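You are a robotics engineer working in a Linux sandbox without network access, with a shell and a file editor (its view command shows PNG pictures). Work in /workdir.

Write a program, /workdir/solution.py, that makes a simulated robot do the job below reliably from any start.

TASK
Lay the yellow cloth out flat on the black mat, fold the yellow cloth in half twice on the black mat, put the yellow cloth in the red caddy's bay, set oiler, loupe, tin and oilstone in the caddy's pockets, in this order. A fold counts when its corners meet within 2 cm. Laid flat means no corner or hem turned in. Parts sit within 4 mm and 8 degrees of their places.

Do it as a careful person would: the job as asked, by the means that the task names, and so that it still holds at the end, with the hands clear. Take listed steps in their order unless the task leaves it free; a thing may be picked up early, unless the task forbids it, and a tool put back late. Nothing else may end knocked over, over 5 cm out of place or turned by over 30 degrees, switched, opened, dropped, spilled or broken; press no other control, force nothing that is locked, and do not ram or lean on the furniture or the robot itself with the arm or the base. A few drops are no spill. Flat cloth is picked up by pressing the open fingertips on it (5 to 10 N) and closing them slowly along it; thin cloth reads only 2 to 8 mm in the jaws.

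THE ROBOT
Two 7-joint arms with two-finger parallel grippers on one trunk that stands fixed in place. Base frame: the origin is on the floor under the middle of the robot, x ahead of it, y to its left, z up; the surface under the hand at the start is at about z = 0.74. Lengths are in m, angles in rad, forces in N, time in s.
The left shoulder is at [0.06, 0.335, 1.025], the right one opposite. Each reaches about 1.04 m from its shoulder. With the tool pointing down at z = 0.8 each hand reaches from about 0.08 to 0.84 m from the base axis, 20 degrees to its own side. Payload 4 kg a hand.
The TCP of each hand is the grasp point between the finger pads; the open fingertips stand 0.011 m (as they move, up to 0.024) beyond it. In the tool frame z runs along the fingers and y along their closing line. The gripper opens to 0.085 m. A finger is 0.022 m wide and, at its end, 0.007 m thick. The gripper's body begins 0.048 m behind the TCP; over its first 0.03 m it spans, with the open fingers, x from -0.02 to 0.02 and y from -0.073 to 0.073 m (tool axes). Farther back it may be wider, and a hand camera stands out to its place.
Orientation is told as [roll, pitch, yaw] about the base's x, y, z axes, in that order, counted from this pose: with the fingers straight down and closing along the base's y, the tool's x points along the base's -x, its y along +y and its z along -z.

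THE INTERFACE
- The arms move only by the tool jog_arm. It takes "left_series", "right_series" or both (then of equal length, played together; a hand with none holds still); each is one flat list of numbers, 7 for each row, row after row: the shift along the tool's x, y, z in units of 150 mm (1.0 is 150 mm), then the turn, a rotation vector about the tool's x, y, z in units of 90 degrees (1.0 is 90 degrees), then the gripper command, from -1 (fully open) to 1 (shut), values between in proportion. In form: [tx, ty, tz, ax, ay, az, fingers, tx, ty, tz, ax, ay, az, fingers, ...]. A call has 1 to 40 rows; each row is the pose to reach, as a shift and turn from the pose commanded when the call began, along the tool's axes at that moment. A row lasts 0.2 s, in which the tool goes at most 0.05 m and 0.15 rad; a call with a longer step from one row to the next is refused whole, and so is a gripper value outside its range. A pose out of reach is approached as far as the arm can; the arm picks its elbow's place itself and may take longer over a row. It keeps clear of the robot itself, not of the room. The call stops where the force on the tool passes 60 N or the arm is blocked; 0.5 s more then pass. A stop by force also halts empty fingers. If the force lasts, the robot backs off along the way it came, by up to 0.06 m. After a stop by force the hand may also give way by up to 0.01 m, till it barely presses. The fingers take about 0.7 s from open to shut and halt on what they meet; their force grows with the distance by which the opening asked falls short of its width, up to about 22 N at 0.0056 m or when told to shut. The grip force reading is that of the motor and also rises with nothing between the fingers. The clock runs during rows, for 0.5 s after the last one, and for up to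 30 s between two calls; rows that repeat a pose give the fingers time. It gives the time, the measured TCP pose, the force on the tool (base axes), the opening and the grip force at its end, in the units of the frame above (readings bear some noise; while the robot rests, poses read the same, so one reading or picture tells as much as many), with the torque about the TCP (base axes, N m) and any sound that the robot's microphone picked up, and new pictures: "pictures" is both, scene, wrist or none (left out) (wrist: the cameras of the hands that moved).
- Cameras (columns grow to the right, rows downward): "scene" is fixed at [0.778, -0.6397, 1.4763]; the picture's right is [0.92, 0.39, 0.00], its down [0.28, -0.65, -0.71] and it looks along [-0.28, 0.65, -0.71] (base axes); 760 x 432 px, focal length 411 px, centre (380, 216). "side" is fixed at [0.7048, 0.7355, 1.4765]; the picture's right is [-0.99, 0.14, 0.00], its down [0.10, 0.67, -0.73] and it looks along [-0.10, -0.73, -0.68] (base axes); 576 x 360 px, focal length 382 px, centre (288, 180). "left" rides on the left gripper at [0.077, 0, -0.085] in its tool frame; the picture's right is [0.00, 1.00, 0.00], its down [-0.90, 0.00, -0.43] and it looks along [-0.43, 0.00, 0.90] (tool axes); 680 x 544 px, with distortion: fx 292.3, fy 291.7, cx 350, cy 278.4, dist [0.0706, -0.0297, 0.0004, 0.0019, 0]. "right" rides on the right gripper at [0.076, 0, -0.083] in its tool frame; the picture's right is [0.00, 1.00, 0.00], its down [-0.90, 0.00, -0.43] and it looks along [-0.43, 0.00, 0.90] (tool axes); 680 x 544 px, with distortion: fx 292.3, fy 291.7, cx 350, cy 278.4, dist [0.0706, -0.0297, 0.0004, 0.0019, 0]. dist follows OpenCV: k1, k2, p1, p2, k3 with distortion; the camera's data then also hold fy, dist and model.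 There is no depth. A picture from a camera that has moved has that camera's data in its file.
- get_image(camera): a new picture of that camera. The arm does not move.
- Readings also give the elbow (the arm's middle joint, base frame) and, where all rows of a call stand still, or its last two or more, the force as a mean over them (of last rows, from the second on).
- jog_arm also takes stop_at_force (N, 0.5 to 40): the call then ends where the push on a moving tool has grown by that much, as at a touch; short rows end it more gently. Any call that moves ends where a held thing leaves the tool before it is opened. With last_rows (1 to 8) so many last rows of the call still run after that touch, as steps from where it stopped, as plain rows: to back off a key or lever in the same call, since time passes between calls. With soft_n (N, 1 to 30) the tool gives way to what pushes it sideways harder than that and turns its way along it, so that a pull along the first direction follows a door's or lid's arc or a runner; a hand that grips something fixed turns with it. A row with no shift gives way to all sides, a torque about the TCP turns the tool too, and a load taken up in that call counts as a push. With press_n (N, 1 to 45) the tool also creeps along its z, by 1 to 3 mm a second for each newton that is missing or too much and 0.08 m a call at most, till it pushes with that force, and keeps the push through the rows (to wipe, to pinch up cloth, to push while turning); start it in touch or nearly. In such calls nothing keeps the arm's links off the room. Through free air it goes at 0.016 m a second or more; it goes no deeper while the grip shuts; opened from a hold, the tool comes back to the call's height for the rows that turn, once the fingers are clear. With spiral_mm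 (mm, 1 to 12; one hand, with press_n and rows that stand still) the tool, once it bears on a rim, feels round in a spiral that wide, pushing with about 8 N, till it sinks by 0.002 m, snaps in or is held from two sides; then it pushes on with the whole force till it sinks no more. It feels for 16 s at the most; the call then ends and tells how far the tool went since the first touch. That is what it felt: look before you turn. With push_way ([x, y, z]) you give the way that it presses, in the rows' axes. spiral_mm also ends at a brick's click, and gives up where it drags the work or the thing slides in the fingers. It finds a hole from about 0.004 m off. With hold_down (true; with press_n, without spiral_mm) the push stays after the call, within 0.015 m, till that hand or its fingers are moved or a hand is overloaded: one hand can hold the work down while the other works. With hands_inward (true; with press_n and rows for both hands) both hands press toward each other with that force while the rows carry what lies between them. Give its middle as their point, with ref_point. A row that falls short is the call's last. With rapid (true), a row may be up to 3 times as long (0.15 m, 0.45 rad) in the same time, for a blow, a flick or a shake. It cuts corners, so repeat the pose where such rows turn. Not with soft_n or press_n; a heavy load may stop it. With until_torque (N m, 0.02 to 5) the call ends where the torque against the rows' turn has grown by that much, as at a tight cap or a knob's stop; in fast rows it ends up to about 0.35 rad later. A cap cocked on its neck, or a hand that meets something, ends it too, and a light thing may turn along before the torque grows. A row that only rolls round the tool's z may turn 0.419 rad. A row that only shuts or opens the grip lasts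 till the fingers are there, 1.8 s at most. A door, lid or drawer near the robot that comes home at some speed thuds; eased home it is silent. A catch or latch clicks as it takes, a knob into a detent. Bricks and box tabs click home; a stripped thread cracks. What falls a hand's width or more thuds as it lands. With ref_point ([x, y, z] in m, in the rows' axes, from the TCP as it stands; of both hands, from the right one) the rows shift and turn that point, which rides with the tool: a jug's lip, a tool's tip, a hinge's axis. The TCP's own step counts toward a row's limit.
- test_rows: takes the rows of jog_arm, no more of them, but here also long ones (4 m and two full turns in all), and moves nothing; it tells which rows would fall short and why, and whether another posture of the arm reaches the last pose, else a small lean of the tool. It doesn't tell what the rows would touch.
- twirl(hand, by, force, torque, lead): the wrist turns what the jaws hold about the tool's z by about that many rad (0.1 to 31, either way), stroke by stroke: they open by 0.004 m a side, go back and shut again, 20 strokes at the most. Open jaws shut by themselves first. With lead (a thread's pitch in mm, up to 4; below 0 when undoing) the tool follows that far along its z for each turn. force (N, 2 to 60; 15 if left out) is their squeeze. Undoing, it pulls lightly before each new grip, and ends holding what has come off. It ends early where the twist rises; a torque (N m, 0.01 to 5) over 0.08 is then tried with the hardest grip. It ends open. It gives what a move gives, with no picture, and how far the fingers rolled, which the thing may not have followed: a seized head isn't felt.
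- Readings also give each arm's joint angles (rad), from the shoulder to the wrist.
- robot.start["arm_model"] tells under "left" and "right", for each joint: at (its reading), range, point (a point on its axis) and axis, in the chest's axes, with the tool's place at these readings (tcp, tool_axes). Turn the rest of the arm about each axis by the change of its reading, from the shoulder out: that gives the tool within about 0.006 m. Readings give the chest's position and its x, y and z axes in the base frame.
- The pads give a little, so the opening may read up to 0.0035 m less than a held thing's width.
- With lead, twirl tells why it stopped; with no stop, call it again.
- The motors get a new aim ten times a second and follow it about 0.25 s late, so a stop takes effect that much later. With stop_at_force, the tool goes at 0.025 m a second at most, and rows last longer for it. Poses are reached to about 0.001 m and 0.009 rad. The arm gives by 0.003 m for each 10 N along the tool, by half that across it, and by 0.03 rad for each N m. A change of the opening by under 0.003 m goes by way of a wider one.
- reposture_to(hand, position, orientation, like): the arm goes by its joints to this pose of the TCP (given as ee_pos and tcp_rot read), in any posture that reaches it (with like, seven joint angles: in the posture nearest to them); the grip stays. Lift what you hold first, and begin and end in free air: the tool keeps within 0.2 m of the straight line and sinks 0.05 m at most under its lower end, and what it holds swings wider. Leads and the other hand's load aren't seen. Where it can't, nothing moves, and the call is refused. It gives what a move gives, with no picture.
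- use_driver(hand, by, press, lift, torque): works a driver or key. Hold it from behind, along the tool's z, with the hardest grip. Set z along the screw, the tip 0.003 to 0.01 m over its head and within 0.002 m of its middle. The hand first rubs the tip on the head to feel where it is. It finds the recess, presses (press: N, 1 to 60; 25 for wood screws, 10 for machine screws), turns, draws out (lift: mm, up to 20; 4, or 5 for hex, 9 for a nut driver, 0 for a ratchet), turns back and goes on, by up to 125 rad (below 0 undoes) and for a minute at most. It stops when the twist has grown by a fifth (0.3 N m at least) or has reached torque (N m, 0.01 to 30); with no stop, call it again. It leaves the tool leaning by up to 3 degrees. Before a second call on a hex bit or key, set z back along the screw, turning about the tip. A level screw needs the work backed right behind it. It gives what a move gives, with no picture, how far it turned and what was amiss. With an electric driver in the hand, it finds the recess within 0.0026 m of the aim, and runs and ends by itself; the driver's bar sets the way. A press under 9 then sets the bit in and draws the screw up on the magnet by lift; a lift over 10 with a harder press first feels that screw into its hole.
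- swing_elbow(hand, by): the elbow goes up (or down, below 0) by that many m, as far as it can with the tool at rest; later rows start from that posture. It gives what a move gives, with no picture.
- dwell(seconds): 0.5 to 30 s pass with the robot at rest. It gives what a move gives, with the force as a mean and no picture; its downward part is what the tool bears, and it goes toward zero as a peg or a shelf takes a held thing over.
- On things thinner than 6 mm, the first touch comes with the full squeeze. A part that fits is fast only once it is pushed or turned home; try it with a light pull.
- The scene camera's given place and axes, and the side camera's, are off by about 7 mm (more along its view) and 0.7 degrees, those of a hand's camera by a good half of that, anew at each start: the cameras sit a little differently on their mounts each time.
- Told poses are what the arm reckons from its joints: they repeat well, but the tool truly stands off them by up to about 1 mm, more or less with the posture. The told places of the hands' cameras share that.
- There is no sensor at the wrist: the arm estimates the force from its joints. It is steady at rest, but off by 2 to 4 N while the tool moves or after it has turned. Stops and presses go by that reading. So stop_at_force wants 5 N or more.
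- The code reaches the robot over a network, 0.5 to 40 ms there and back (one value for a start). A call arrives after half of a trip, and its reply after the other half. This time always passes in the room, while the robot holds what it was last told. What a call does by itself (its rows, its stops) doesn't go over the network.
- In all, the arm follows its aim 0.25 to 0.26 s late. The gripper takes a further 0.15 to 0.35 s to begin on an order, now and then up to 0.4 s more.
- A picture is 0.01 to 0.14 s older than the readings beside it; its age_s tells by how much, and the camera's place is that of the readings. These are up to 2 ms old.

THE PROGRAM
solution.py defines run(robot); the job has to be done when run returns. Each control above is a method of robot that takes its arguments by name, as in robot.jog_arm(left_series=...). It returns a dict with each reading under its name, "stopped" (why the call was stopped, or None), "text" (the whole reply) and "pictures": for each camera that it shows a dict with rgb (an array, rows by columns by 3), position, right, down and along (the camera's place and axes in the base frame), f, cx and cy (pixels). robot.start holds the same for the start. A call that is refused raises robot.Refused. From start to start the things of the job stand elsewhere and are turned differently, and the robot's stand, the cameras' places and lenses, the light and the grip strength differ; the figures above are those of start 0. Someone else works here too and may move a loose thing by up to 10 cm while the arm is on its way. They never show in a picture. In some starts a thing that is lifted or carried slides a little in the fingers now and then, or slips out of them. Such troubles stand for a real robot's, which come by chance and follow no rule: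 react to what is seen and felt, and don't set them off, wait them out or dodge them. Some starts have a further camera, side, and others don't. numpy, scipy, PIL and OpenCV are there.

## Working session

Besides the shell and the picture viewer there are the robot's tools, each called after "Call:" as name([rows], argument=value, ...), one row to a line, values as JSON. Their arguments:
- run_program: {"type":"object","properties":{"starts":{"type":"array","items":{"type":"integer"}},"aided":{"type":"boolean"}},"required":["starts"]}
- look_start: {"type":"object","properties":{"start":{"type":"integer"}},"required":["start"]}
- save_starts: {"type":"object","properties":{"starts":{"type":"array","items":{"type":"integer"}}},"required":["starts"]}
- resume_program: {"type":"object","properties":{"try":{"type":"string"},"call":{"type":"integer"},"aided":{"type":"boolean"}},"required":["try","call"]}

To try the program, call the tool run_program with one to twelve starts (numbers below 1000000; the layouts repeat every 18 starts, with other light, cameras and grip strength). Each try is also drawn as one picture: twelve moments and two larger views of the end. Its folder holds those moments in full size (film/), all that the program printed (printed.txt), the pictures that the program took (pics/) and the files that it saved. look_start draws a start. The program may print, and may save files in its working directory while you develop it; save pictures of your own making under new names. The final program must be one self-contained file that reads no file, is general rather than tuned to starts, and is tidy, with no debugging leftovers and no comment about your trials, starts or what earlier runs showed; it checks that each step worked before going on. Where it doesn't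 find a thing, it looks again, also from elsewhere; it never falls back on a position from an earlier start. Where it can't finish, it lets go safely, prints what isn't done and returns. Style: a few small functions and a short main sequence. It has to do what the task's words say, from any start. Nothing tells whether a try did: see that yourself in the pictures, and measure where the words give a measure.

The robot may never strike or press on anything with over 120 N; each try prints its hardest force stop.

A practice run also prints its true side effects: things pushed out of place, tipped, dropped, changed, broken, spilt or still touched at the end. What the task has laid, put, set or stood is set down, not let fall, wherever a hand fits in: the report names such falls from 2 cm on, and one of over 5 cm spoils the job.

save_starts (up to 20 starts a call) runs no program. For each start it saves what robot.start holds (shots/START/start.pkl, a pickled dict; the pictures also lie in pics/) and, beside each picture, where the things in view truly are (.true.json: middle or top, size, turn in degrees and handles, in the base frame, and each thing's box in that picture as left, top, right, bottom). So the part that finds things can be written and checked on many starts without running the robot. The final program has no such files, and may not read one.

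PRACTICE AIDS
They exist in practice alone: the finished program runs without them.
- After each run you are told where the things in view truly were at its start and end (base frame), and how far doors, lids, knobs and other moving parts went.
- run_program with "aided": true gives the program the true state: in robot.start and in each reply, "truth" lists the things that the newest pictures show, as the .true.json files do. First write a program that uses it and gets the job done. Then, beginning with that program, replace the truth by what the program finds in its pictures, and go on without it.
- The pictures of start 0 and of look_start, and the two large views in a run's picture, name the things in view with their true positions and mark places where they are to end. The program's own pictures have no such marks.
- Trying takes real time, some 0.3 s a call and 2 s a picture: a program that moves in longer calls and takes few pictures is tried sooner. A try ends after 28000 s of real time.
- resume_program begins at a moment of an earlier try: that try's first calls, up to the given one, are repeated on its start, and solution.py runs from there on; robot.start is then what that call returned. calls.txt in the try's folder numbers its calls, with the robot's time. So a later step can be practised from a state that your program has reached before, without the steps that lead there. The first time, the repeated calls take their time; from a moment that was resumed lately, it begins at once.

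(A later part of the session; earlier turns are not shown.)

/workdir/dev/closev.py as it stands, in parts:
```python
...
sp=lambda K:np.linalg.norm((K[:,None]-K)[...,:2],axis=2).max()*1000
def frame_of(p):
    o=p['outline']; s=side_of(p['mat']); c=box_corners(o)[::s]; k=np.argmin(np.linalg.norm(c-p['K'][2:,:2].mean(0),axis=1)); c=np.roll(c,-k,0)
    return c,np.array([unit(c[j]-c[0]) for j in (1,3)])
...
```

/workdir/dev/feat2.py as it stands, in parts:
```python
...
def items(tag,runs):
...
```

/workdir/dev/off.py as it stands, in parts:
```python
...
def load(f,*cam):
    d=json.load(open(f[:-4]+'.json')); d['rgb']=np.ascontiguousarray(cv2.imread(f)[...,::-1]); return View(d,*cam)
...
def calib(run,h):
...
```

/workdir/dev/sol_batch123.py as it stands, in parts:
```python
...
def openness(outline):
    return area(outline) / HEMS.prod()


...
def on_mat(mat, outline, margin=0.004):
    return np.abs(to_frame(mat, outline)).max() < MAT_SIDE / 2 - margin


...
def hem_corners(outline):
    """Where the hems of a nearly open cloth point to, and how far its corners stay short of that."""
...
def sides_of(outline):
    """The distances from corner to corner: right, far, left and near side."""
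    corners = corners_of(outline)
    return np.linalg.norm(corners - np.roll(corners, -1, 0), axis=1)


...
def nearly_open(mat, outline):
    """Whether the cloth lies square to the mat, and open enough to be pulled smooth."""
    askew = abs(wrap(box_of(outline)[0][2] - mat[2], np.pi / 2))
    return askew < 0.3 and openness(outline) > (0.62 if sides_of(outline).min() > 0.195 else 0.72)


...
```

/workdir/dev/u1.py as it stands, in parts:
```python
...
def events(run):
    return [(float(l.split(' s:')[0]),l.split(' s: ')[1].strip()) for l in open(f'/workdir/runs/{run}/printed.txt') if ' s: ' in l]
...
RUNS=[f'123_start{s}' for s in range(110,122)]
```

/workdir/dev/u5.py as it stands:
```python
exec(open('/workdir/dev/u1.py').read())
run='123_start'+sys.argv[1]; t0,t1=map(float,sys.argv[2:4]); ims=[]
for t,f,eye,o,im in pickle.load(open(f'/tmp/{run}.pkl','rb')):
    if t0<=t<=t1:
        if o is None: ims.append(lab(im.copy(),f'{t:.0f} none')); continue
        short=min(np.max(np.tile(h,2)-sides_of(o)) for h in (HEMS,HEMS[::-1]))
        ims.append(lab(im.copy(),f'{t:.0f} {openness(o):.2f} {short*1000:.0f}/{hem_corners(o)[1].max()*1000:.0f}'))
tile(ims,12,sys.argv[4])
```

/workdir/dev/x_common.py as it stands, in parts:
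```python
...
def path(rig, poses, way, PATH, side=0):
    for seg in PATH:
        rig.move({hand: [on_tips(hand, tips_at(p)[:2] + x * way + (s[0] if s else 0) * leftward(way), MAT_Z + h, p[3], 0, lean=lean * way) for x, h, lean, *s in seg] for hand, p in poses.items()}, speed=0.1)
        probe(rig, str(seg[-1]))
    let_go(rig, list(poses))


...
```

View /tmp/a.png

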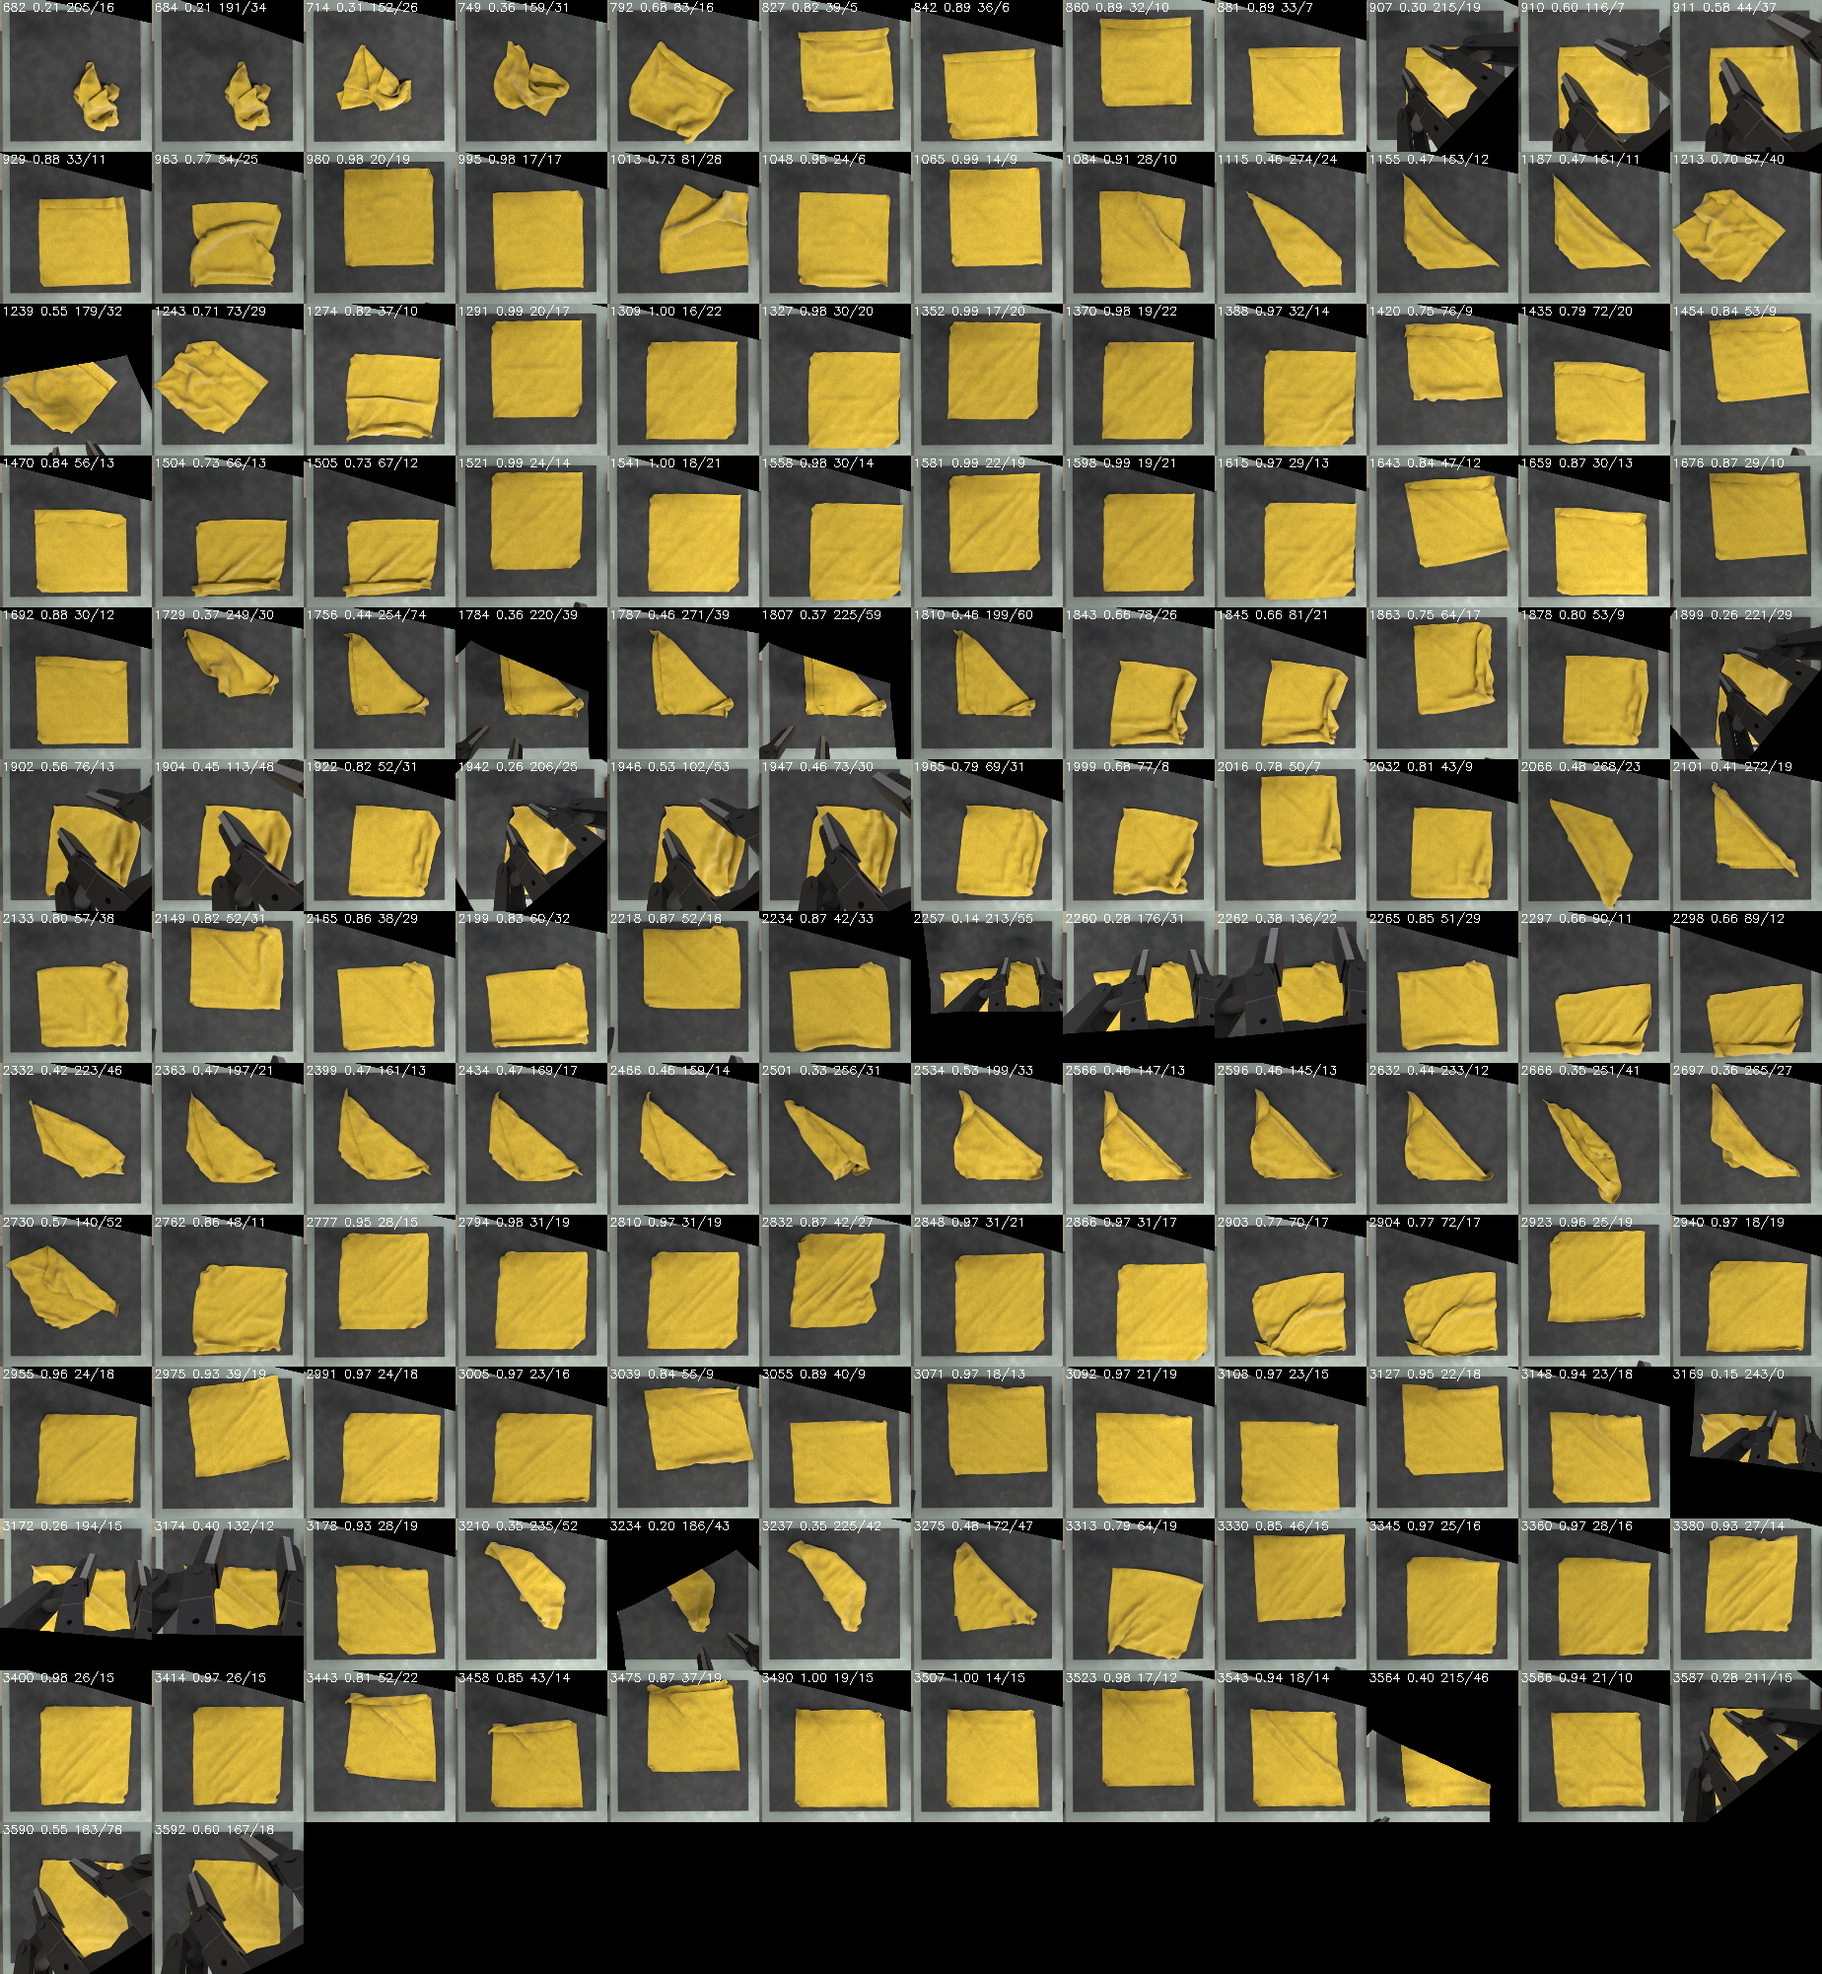

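View /tmp/b.png

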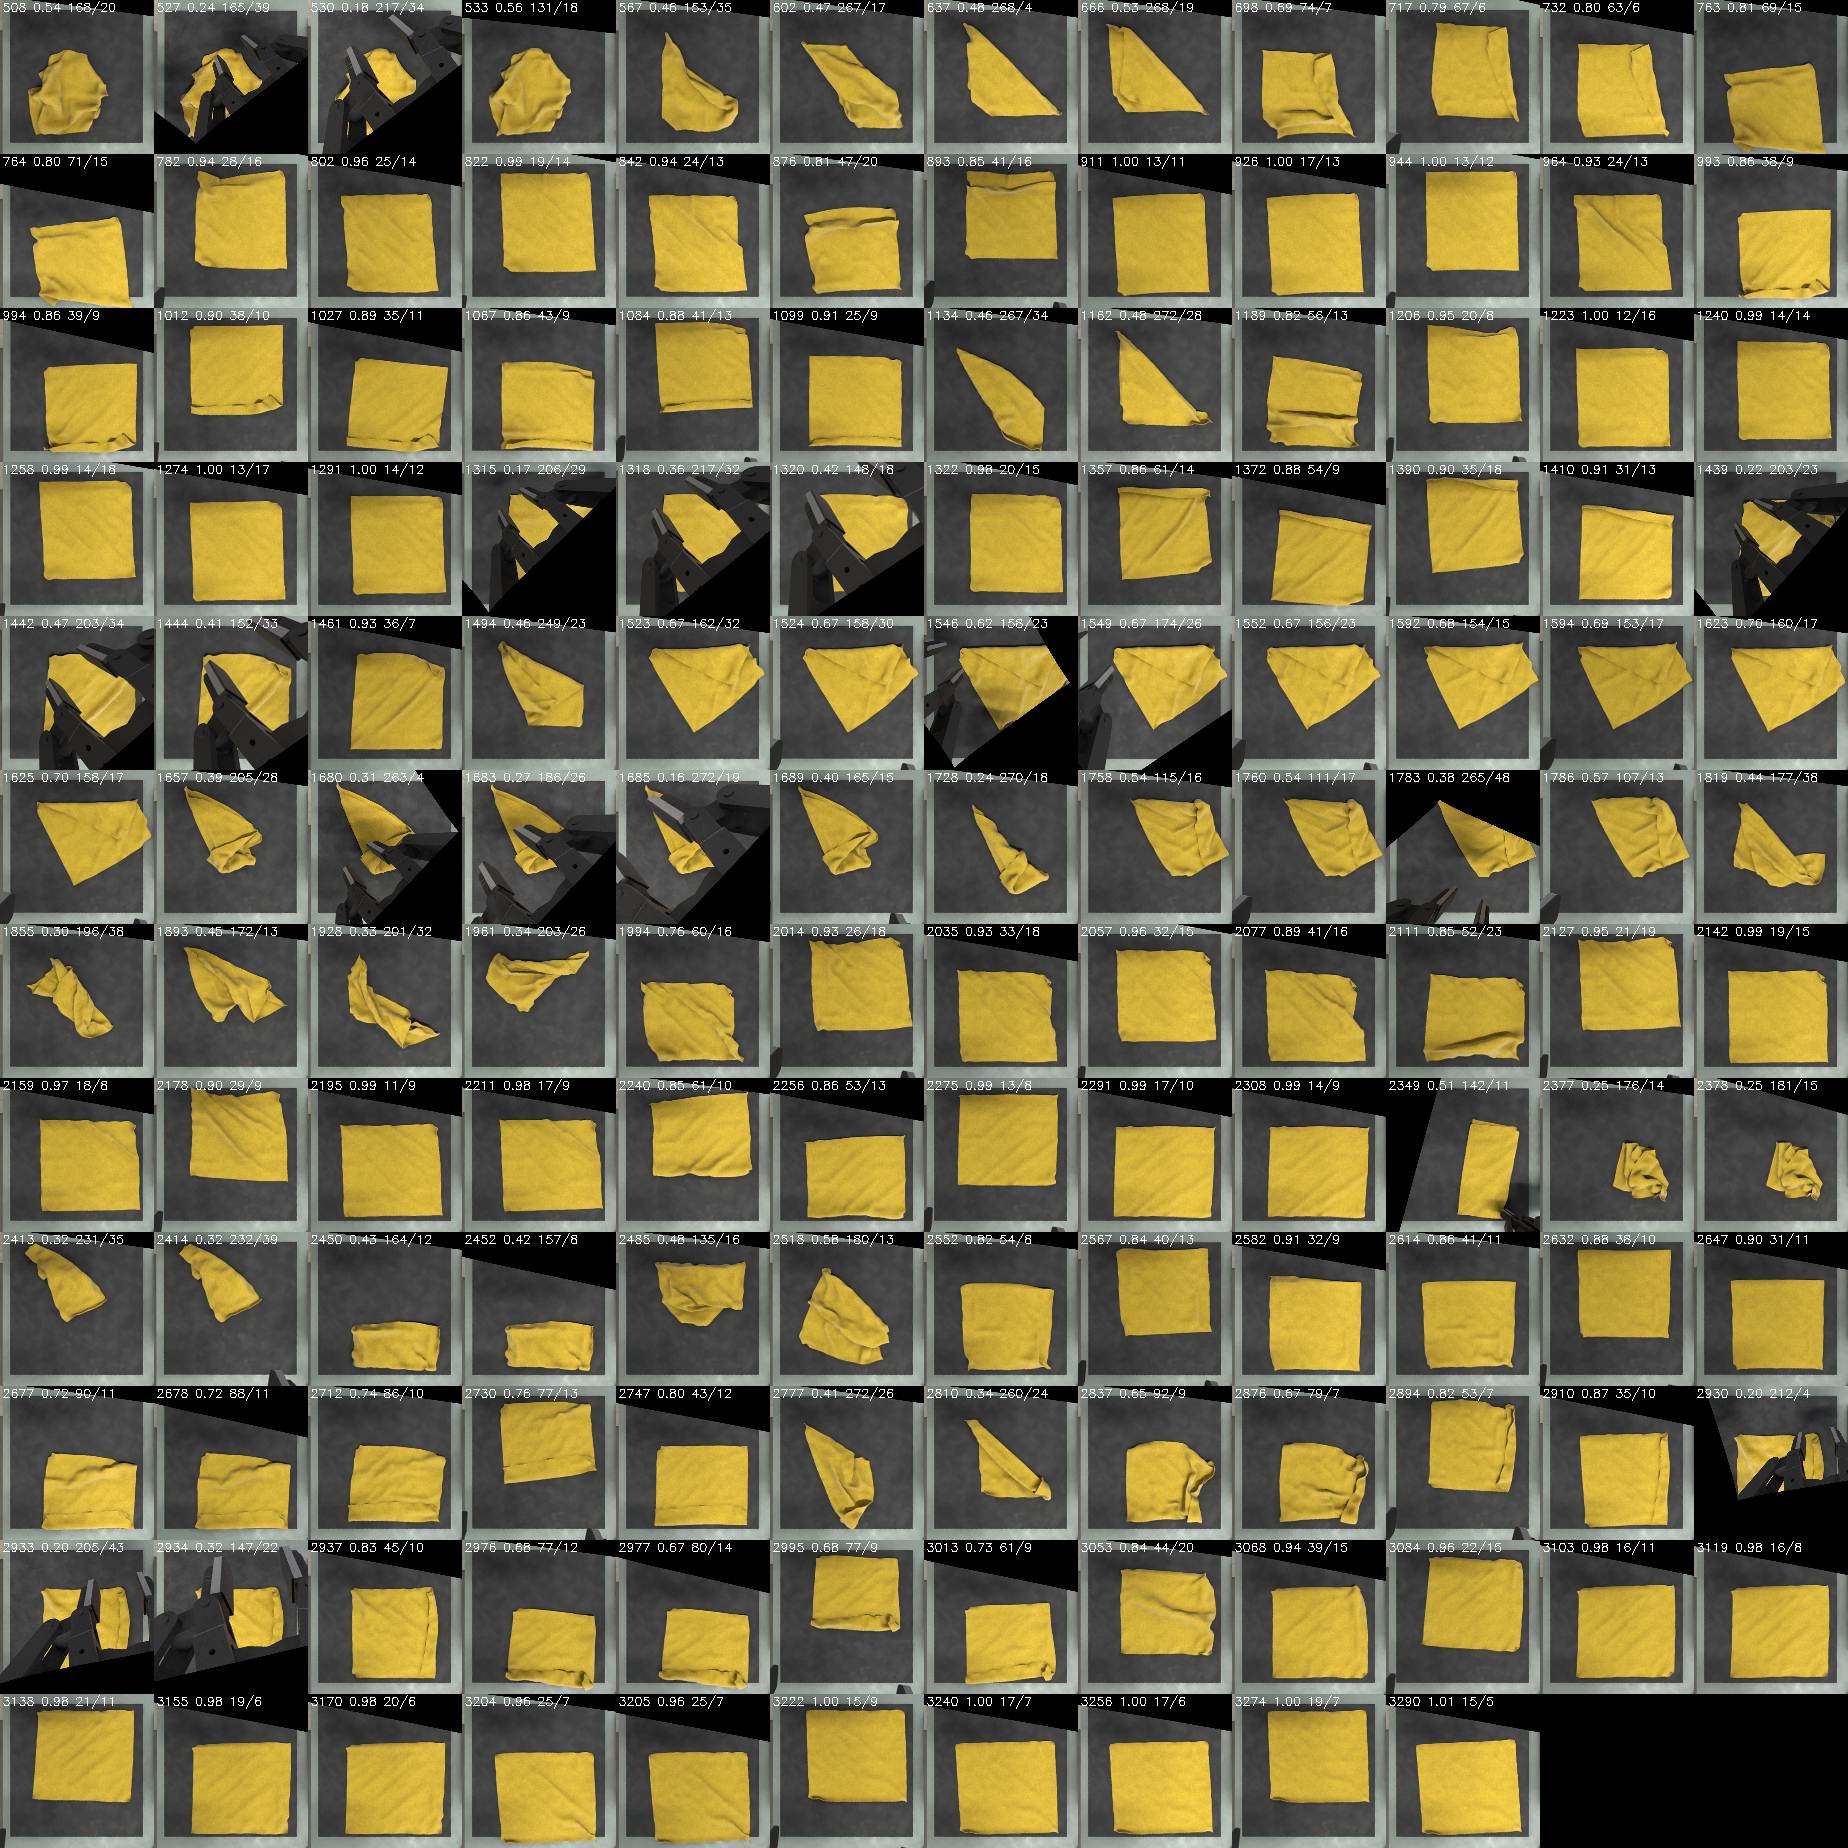

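```bash
cd /workdir && python3 dev/u5.py 120 2480 3650 /tmp/a.png; python3 dev/u5.py 117 100 1900 /tmp/b.png; cat dev/closev.py | head -40; tail -50 runs/123_start120/calls.txt | tr '\n' ';'
```

```text
exec(open('/workdir/dev/off.py').read())
P=[p for p in pickle.load(open('/tmp/closes.pkl','rb')) if p['tag']=='close']
sp=lambda K:np.linalg.norm((K[:,None]-K)[...,:2],axis=2).max()*1000
def frame_of(p):
    o=p['outline']; s=side_of(p['mat']); c=box_corners(o)[::s]; k=np.argmin(np.linalg.norm(c-p['K'][2:,:2].mean(0),axis=1)); c=np.roll(c,-k,0)
    return c,np.array([unit(c[j]-c[0]) for j in (1,3)])
def crop(p,size=0.075,px=250,marks=True):
    v=vw(p['run'],p['file']); c,ax=frame_of(p); t=np.arange(px)*size/px-0.008
    pts=at_height(c[0]+np.dstack(np.meshgrid(t,t,indexing='ij'))@ax,MAT_Z+0.003)
    im=v.sample(pts); g=im[...,1]; m=np.median(g[px//2:,px//2:]); im=((g/m-0.6)*400).clip(0,255).astype(np.uint8); im=np.dstack([im]*3)
    if marks:
        for q,col in zip(p['K'],((0,0,255),(0,200,0),(255,0,255),(255,160,0))):
            u=((v.ground(v.pixels(q),MAT_Z+0.003)[0]-c[0])@ax.T+0.008)*px/size
            cv2.circle(im,(int(u[1]),int(u[0])),3,col,-1)
    cv2.putText(im,f"{sp(p['K']):.0f} {p['run'].replace('_start','s')}#{p['call']}",(40,px-8),0,0.5,(0,0,200),1)
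    return im
def sheet(ims,cols):
    ims=ims+[ims[0]*0]*(-len(ims)%cols)
    cv2.imwrite('/tmp/m.png',np.vstack([np.hstack(ims[i:i+cols]) for i in range(0,len(ims),cols)]))
if __name__=='__main__' and sys.argv[0].endswith('closev.py'):
    Q=[]; seen=set()
    for p in P:
        key=(p['run'],p['att'],on_mat(p['mat'],p['outline'].mean(0)))
        if key not in seen and sp(p['K'])<40 and p['run'][:3] in sys.argv[1:]: Q.append(p)
        seen.add(key)
    sheet([crop(p) for p in Q[:35]],7); print(len(Q))
1424 3517.1 s jog_arm;1425 3517.1 s get_image;1426 3519.9 s jog_arm;1427 3519.9 s get_image;1428 3523.2 s jog_arm;1429 3525.0 s jog_arm;1430 3527.5 s jog_arm;1431 3532.6 s jog_arm;1432 3534.1 s jog_arm;1433 3535.4 s jog_arm;1434 3535.4 s get_image;1435 3538.3 s jog_arm;1436 3538.3 s get_image;1437 3541.6 s jog_arm;1438 3543.4 s jog_arm;1439 3545.8 s jog_arm;1440 3549.9 s jog_arm;1441 3551.2 s jog_arm;1442 3553.3 s jog_arm;1443 3553.3 s get_image;1444 3556.2 s jog_arm;1445 3556.2 s get_image;1446 3558.5 s jog_arm;1447 3560.3 s jog_arm;1448 3562.8 s jog_arm;1449 3567.1 s jog_arm;1450 3568.4 s jog_arm;1451 3570.5 s jog_arm;1452 3570.5 s get_image;1453 3573.6 s jog_arm;1454 3573.6 s get_image;1455 3576.2 s jog_arm;1456 3577.3 s jog_arm;1457 3579.8 s jog_arm;1458 3585.3 s jog_arm;1459 3586.6 s jog_arm;1460 3588.7 s jog_arm;1461 3588.7 s get_image;1462 3591.6 s jog_arm;1463 3591.6 s get_image;1464 3595.0 s jog_arm;1465 3596.1 s jog_arm;1466 3598.6 s jog_arm;1467 3602.3 s jog_arm;1468 3603.6 s jog_arm;1469 3605.6 s jog_arm;1470 3605.6 s get_image;1471 3607.5 s jog_arm;1472 3609.4 s jog_arm;1473 3612.1 s jog_arm;
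```

View /tmp/a.png

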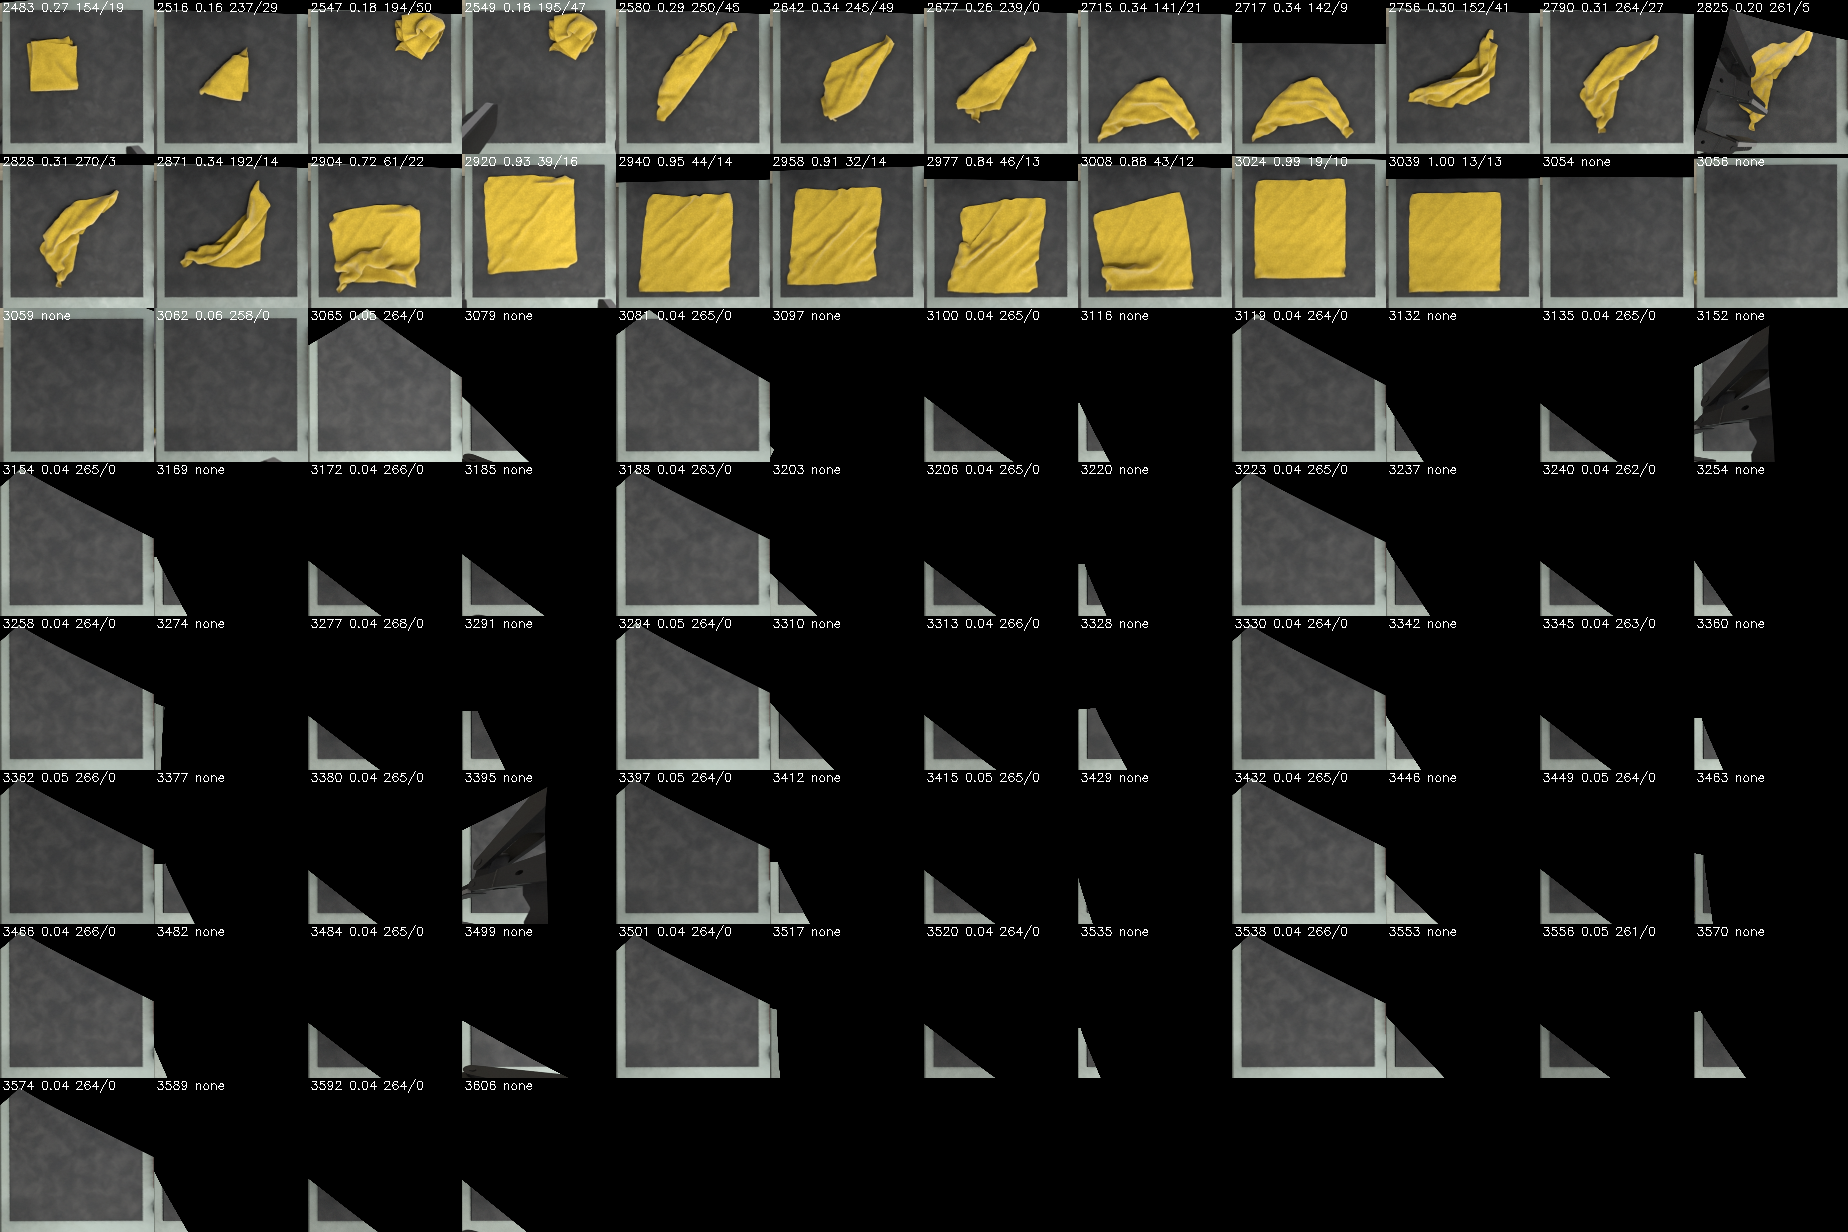

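View /tmp/b.png

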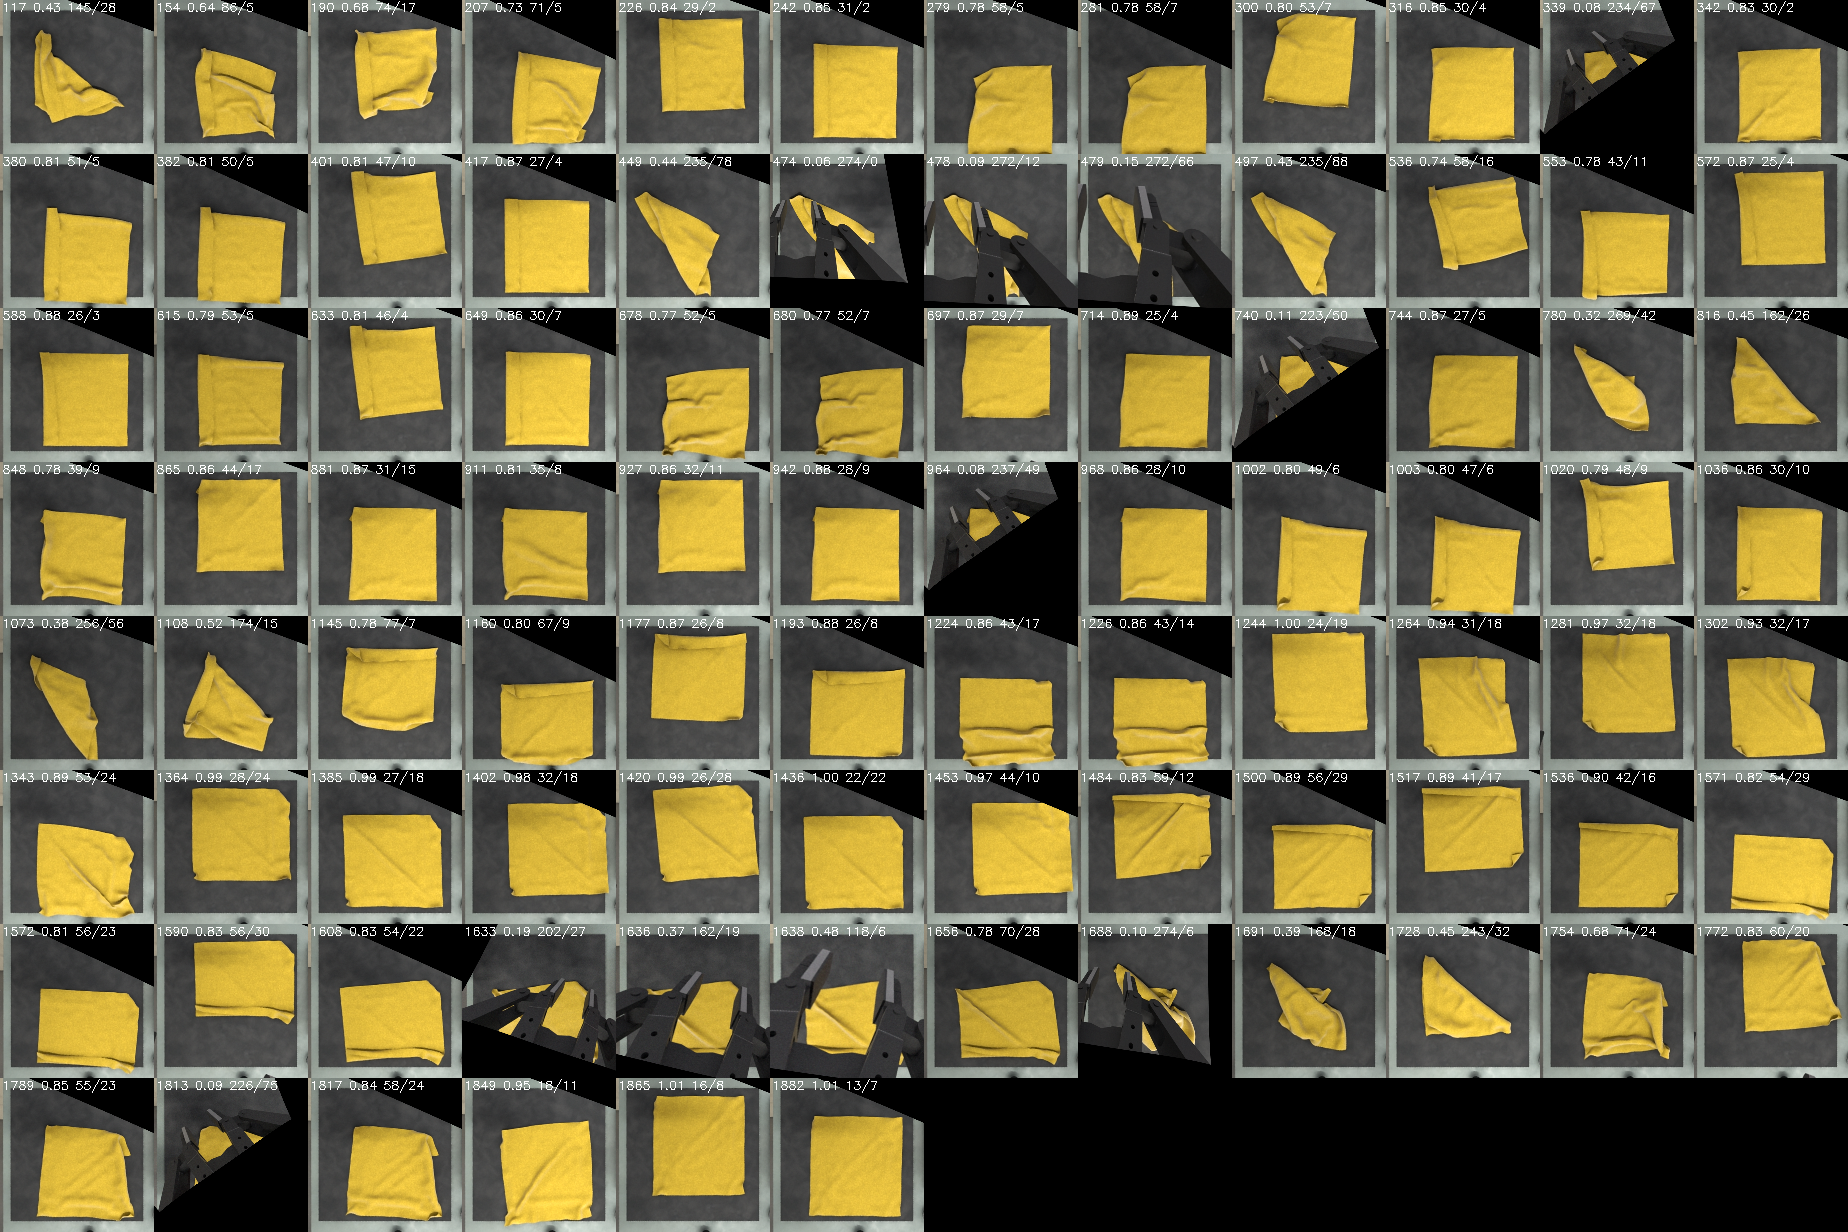

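```bash
cd /workdir && cat > dev/u6.py <<'E'
exec(open('/workdir/dev/u1.py').read())
import collections
tot=collections.Counter(); side=[]; corner=[]
for run in RUNS:
    if not os.path.exists(f'/tmp/{run}.pkl'): print('no',run); continue
    D=[d for d in pickle.load(open(f'/tmp/{run}.pkl','rb')) if d[3] is not None and d[2][2]>1.13 and d[2][2]<1.23]
    E=events(run); flats=[t for t,e in E if 'lies flat' in e]; end=min([t for t,e in E if 'in the bay' in e]+[3040 if '120' in run else 9999]); mat=calib(run,'right')[1]
    s=''; last=D[0][0]
    for (t,f,eye,o,im),nx in zip(D,D[1:]):
        if t>end: break
        flat=any(abs(t-x)<1.5 for x in flats)
        if nx[0]-t<23.5 and not flat: continue
        op=openness(o); sd=sides_of(o)
        if flat: k='FLAT'
        elif not nearly_open(mat,o): k='.'
        elif op>0.925: k='c%d'%hem_corners(o)[1].argmax(); corner.append((run,t,f,o))
        elif min(sd[0],sd[2])>0.262 and sd[1]+sd[3]<sd[0]+sd[2]: k='S'; side.append((run,t,f,o))
        else: k='h'
        tot[k[0]]+=1; s+=k+(f'({t:.0f})' if k[0] in 'Fc' else '')+' '*(k!='.')
    print(run[-3:],s)
print(tot); pickle.dump((side,corner),open('/tmp/sc.pkl','wb'))
E
python3 dev/u6.py
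```

```text
110 ...FLAT(240) ......c0(581) h h ..FLAT(802) ........FLAT(1192) FLAT(1266) ......h .S FLAT(1851) ......h FLAT(2214) .........FLAT(2670) ......S FLAT(3078) ......c3(3445) c1(3477) 
111 .......S S S .....FLAT(689) .......c0(1082) h FLAT(1237) ...
112 ......FLAT(293) ....c3(619) h h FLAT(760) ...
113 .....................FLAT(823) .....c3(1111) FLAT(1191) ....c1(1468) FLAT(1612) ........h h FLAT(2087) ..........FLAT(2580) ...........FLAT(3000) .....FLAT(3333) ......
114 ........FLAT(391) .......S c3(842) c3(964) h h ..c1(1291) c1(1322) h c0(1461) ...............h c3(2211) FLAT(2308) ......S h .h ...h h h c1(3170) FLAT(3290) .....h 
115 ...S FLAT(308) .....h FLAT(724) ......FLAT(1026) .....FLAT(1286) .....FLAT(1570) ......S S c3(2046) FLAT(2159) ...
116 ....FLAT(218) ...
117 ....S S S S ..S S S S ..S S S S ..h c3(1302) c3(1453) h h h ..h h FLAT(1882) .....FLAT(2207) ..
118 .....FLAT(358) ..
119 ...FLAT(244) ....c3(490) FLAT(607) .....h S h S .....c0(1327) c0(1388) h c0(1615) h ...h h h h ..h h h ..............c0(2866) c2(3005) c3(3148) c3(3178) ...c2(3414) 
120 ...h h h h ...c3(602) h h h ..c1(936) FLAT(1001) ........FLAT(1328) ........FLAT(1661) ....FLAT(1928) ..........FLAT(2383) ............h c2(3039) 
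no 123_start121
Counter({'.': 360, 'h': 45, 'F': 39, 'c': 29, 'S': 24})
```

```bash
cd /workdir && cat dev/lay4.py | head -30; cat > dev/u7.py <<'E'
exec(open('/workdir/dev/closev.py').read())
seen={}
for p in P:
    if p['run'][:3]<'117': continue
    key=(p['run'],p['att']); bay=not on_mat(p['mat'],p['outline'].mean(0))
    seen.setdefault(key,{}).setdefault(bay,[]).append(p)
def d(p):
    c,ax=frame_of(p); K=p['K']; return c,ax,K
for key,v in seen.items():
    if False not in v: continue
    p=v[False][0]; c,ax,K=d(p); order=np.argsort(K[:,2])
    f=lambda p:(lambda c,ax,K:' '.join('%3d,%3d'%tuple(x) for x in ((K[order[1:],:2]-K[order[0],:2])@ax.T*1000).round())+' =%2.0f'%sp(K))(*d(p))
    s=f"{key[0].replace('_start','s'):8}{f(p)}"
    if True in v:
        q=v[True][0]; c,ax,K=d(q); w=np.ptp(q['outline']@ax.T,axis=0)*1000
        s+=' | bay '+f(q)+f' {w.round()}'
    print(s)
E
python3 dev/u7.py
```

```text
import sys,glob,re,numpy as np
sp=lambda K,n=2:np.linalg.norm((K[:,None]-K)[...,:n],axis=2).max()
for r in sys.argv[1:]:
    for d in sorted(glob.glob(f'/workdir/runs/{r}_start*'),key=lambda d:int(d.split('start')[1])):
        L=open(d+'/log.txt').read(); m=re.search(r'^STATE (.*)$',L,re.M)
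        if not m: continue
        mat=np.r_[eval(m[1])['mat'][:2],0]*1000; s=1 if mat[1]>0 else -1; f=lambda v:'%3d,%3d'%tuple(np.round(v[:2])); g=lambda v:'%3d,%3d,%3d'%tuple(np.round(v))
        o=[3,0,2,1]
        for l in L.split('\n'):
            w=l.split(); tag=None
            if l.startswith('CLOTH') and w[1] in('fold1','strip') and '[[]]' not in l: K=np.array(eval(re.search(r'\[\[.*?\]\]',l)[0]))*1000-[0,0,743]; tag=w[1]
            elif l.startswith(('HELD over')): K=np.array(eval(re.findall(r'\[\[.*?\]\]',l)[1])); tag='rel' if 'released' in l else 'held'; T=np.array(eval(re.findall(r'\[\[.*?\]\]',l)[0]))
            if not tag: continue
            K=(K-mat)*[1,s,1]
            if tag=='fold1':
                o=np.argsort(2*K[:,0]+K[:,1]); K=K[o]; sh=np.linalg.norm(K[3]-K[0])-np.linalg.norm(K[2]-K[1])
                print(f"\n{d.split('start')[1]:>3}{w[-1]:5s} L{np.linalg.norm(K[2]-K[0]):.0f} o{o[0]}{o[1]} sh{sh:3.0f}",end=''); continue
            K=K[o]
            if tag=='strip': print(f" n {f(K[1]-K[0])} f {f(K[3]-K[2])}",end=''); continue
            print(f" |{tag} A {g(K[1]-K[0])} top {g(K[0]-K[2])}",end='')
print()
119s72   24, -4   2,  0  26,-10 =28
119s72  -26, 14   7, -6 113,111 =169
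119s73    8, -2   2, -3 113,108 =157 | bay   4,  1  -2, -1   8,  6 =12 [153. 143.]
119s74   -2,  6  -3, -1  -2, -5 =11 | bay  -2,  1   2,  5   7,  2 = 9 [149. 144.]
119s75    1, -8 -11,  1   2, -3 =15
119s76   -3, -1  -6,  0  -5, -2 = 6 | bay   0,  2  -5,  8  -1,  8 = 9 [156. 147.]
119s78  -14, 13   7, -1   4,  1 =25
119s78    4, -4 -15,  2 -11, -6 =20 | bay   3,  0 -16,  7  -6,  5 =20 [147. 153.]
119s80    2, -5   0,  2  13,-13 =19 | bay   3,  0   3, 20  14,  9 =20 [142. 159.]
119s84   16,  2   5,-11 -14,  6 =30
119s85    3, -6   0,  0   7,-10 =12
119s87    0,  6   2, 17  -6, -2 =20 | bay   1,  0   3, 19  -2,  5 =19 [158. 145.]
119s89    3,  0  -8,  7   4, -9 =20
121s101  10, -6  19, -8  12,-12 =21
121s102 147,127 -16, 11  20, -4 =200
121s104   8, -4 -10,  8   4, -7 =22
121s105   3, -6  11,-11  -4, -2 =17
121s106 -14, 11  10,  6   0,  0 =25
121s107  -1,  7 -10,  0  -6, -4 =12 | bay  -1,  0  -8,  2  -1,  2 = 9 [146. 151.]
121s107   0, -5 -15,  3 -15,  5 =19 | bay   1,  1 -14, 12 -10, 10 =18 [156. 149.]
121s93    2, -9  -5, -9  10,-16 =19 | bay   0, -1  -4,  0   8, -2 =12 [144. 154.]
121s95    8, -3  -6,  5   8, -2 =17
121s95   -1,  9  15, -4  -2,  8 =21 | bay  -2,  3  12, 14  -2, 21 =21 [144. 166.]
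121s97    5, -5  12,-14   1, -8 =18 | bay   4, -1  12, -3   0,  1 =13 [156. 144.]
121s98   -2, -6   8, -8  14,-15 =21
121s99   -1,  2   6, -8  -8,  2 =17 | bay  -2, -2   4,  1 -10,  3 =14 [149. 153.]
121s99    1,  7   1,  6  17, -3 =19
```

```bash
cd /workdir && python3 dev/lay4.py 117 118 119 121 | sed 's/  */ /g' | sort -k3,3
```

```text
 87#243 L290 o01 sh 20 n 11,-11 f 1, 6 |held A 0,-23, -5 top -14, 7, 20 |rel A 7,-21,-11 top -6, 10, 15
 98#91 L296 o01 sh 6 n 7, -2 f 3, -6
 99#319 L285 o01 sh 12 n 2, -1 f 1, 10 |held A 0, -7, 5 top -21, 11, 17 |rel A 16, -9, -1 top -16, 10, 8
 72#130 L278 o03 sh 1 n 3, 3 f -1, 7 |held A 1, -2, -3 top -13, 4, 25 |rel A 3, 1, -4 top 17, -5, 4
 75#107 L266 o03 sh 14 n 2, 0 f -1, 8 |held A 0, -1, 2 top -18, 6, 18 |rel A 13, -4, -1 top -2, 3, 13
 85#430 L269 o03 sh 28 n 6,-10 f -3, 6 |held A 1,-10, 8 top -22, 8, 13 |rel A 19,-11, 0 top -21, 11, 7
 93#80 L273 o03 sh 10 n -2, -1 f -3, 8 |held A 0, -6, 8 top -24, 15, 15 |rel A 15, -7, -3 top -10, 16, 8
 98#239 L271 o03 sh 17 n 11, -3 f 2, 6 |held A 0, -8, 2 top -20, 13, 13 |rel A 10, -7, 1 top -19, 14, 5
107#79 L275 o03 sh 1 n 0, -1 f -2, 7 |held A 0, -3, 3 top -20, 11, 20 |rel A 13, -5, -8 top -5, 11, 13
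 73#92 L289 o10 sh-21 n -6, 10 f -8, 2 |held A 86,109, 2 top -107,-107, 18 |rel A 108,111, -5 top -112,-109, 12
 85#346 L291 o10 sh-25 n -5, -2 f -16, -7
 97#153 L294 o10 sh -6 n -4, -1 f -6, 6 |held A -2, -4, 4 top -22, 13, 13 |rel A 9, -8, 3 top -16, 16, 12
101#350 L290 o10 sh -3
101#93 L296 o10 sh -0 n -3, -5 f -11, 2 |held A -1, -4, 13 top -20, 4, 10 |rel A 16, -9,-15 top -7, 3, 15
106#265 L282 o10 sh -2 n -5, -4 f -13, -6 |held A -1, -7, 7 top -19, -2, 17 |rel A 14,-11, -8 top 0, 0, 14
 78#238 L271 o12 sh -4 n -2, -1 f -7, 2 |held A 0, -4, 8 top -18, 0, 16 |rel A 16, -9, -5 top -5, 6, 17
 82#421 L270 o12 sh 2 n -4, 1 f -5, 0 |held A -1, -1, 9 top -20, 6, 12 |rel A 16, -5, -3 top -12, 8, 13
 89#146 L275 o12 sh -6 n -1, -2 f -4, 1 |held A 0, -7, 7 top -20, 1, 17 |rel A 17,-15, -6 top -9, 7, 12
 95#146 L276 o12 sh-11 n -5, -1 f -16, 4 |held A -1, -6, 8 top -22, 4, 13 |rel A 19, -9, -2 top -17, 5, 15
 99#181 L261 o12 sh-20 n 2, 3 f -3, 1 |held A 0, -3, 7 top -18, 5, 13 |rel A 19,-11, -3 top -15, 8, 18
104#114 L271 o12 sh 1 n -5, -5 f -9, 3 |held A -1,-10, 11 top -20, 7, 12 |rel A 14,-15, -4 top -4, 7, 12
105#298 L262 o12 sh-23
105#333 L265 o12 sh-24 n -6, 0 f -12, 5
 80#374 L274 o21 sh 26 n 3,-12 f -4, 8 |held A -1,-15, 11 top -20, 12, 14 |rel A 13,-15, -1 top -13, 12, 8
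 95#304 L274 o21 sh 13 n 0, -1 f 1, 12 |held A 0, -6, 4 top -16, 11, 9 |rel A 17,-12, 1 top -16, 13, 2
 74#80 L293 o23 sh 7 n 6, -2 f 0, 6 |held A 1, -6, 3 top -17, 10, 11 |rel A 11, -5, -1 top -11, 11, 13
 76#68 L292 o23 sh 7 n 4, 1 f 1, 4 |held A 1, -5, -1 top -14, 3, 22 |rel A 1, -2, -5 top 5, 2, 13
107#165 L294 o23 sh 3 n 2, 0 f 1, 3 |held A 0, -5, 3 top -19, 7, 18 |rel A 3, -1, -4 top 9, -2, 13
 78#144 L273 o30 sh -3 n -6, 0 f -8, 1 |held A 0, -7, 12 top -18, -3, 13 |rel A 19,-12, -9 top -6, -2, 13
 82#322 L268 o30 sh -2 n 1, 0 f -2, -1
102#115 L261 o30 sh 1 n -20,-18 f -20, 5 |held A 133,101, 37 top -156,-111, 4 |rel A 172,101, 1 top -158,-112, 1
105#115 L278 o30 sh-11 n -2, 3 f -11, -1 |held A 1, -3, 8 top -22, 8, 13 |rel A 12, -8, 3 top -12, 9, 10
 72#250 L283 o32 sh-10 n -9, -7 f -6, 3 |held A 98, 94, 8 top -117,-107, 19 |rel A 143, 90,-15 top -118,-105, 18
 84#120 L291 o32 sh -5 n -18, 15 f -7, 16 |held A 1, 9, 19 top -17, -9, 5 |rel A 25, -1, 5 top -12, -5, 5
```

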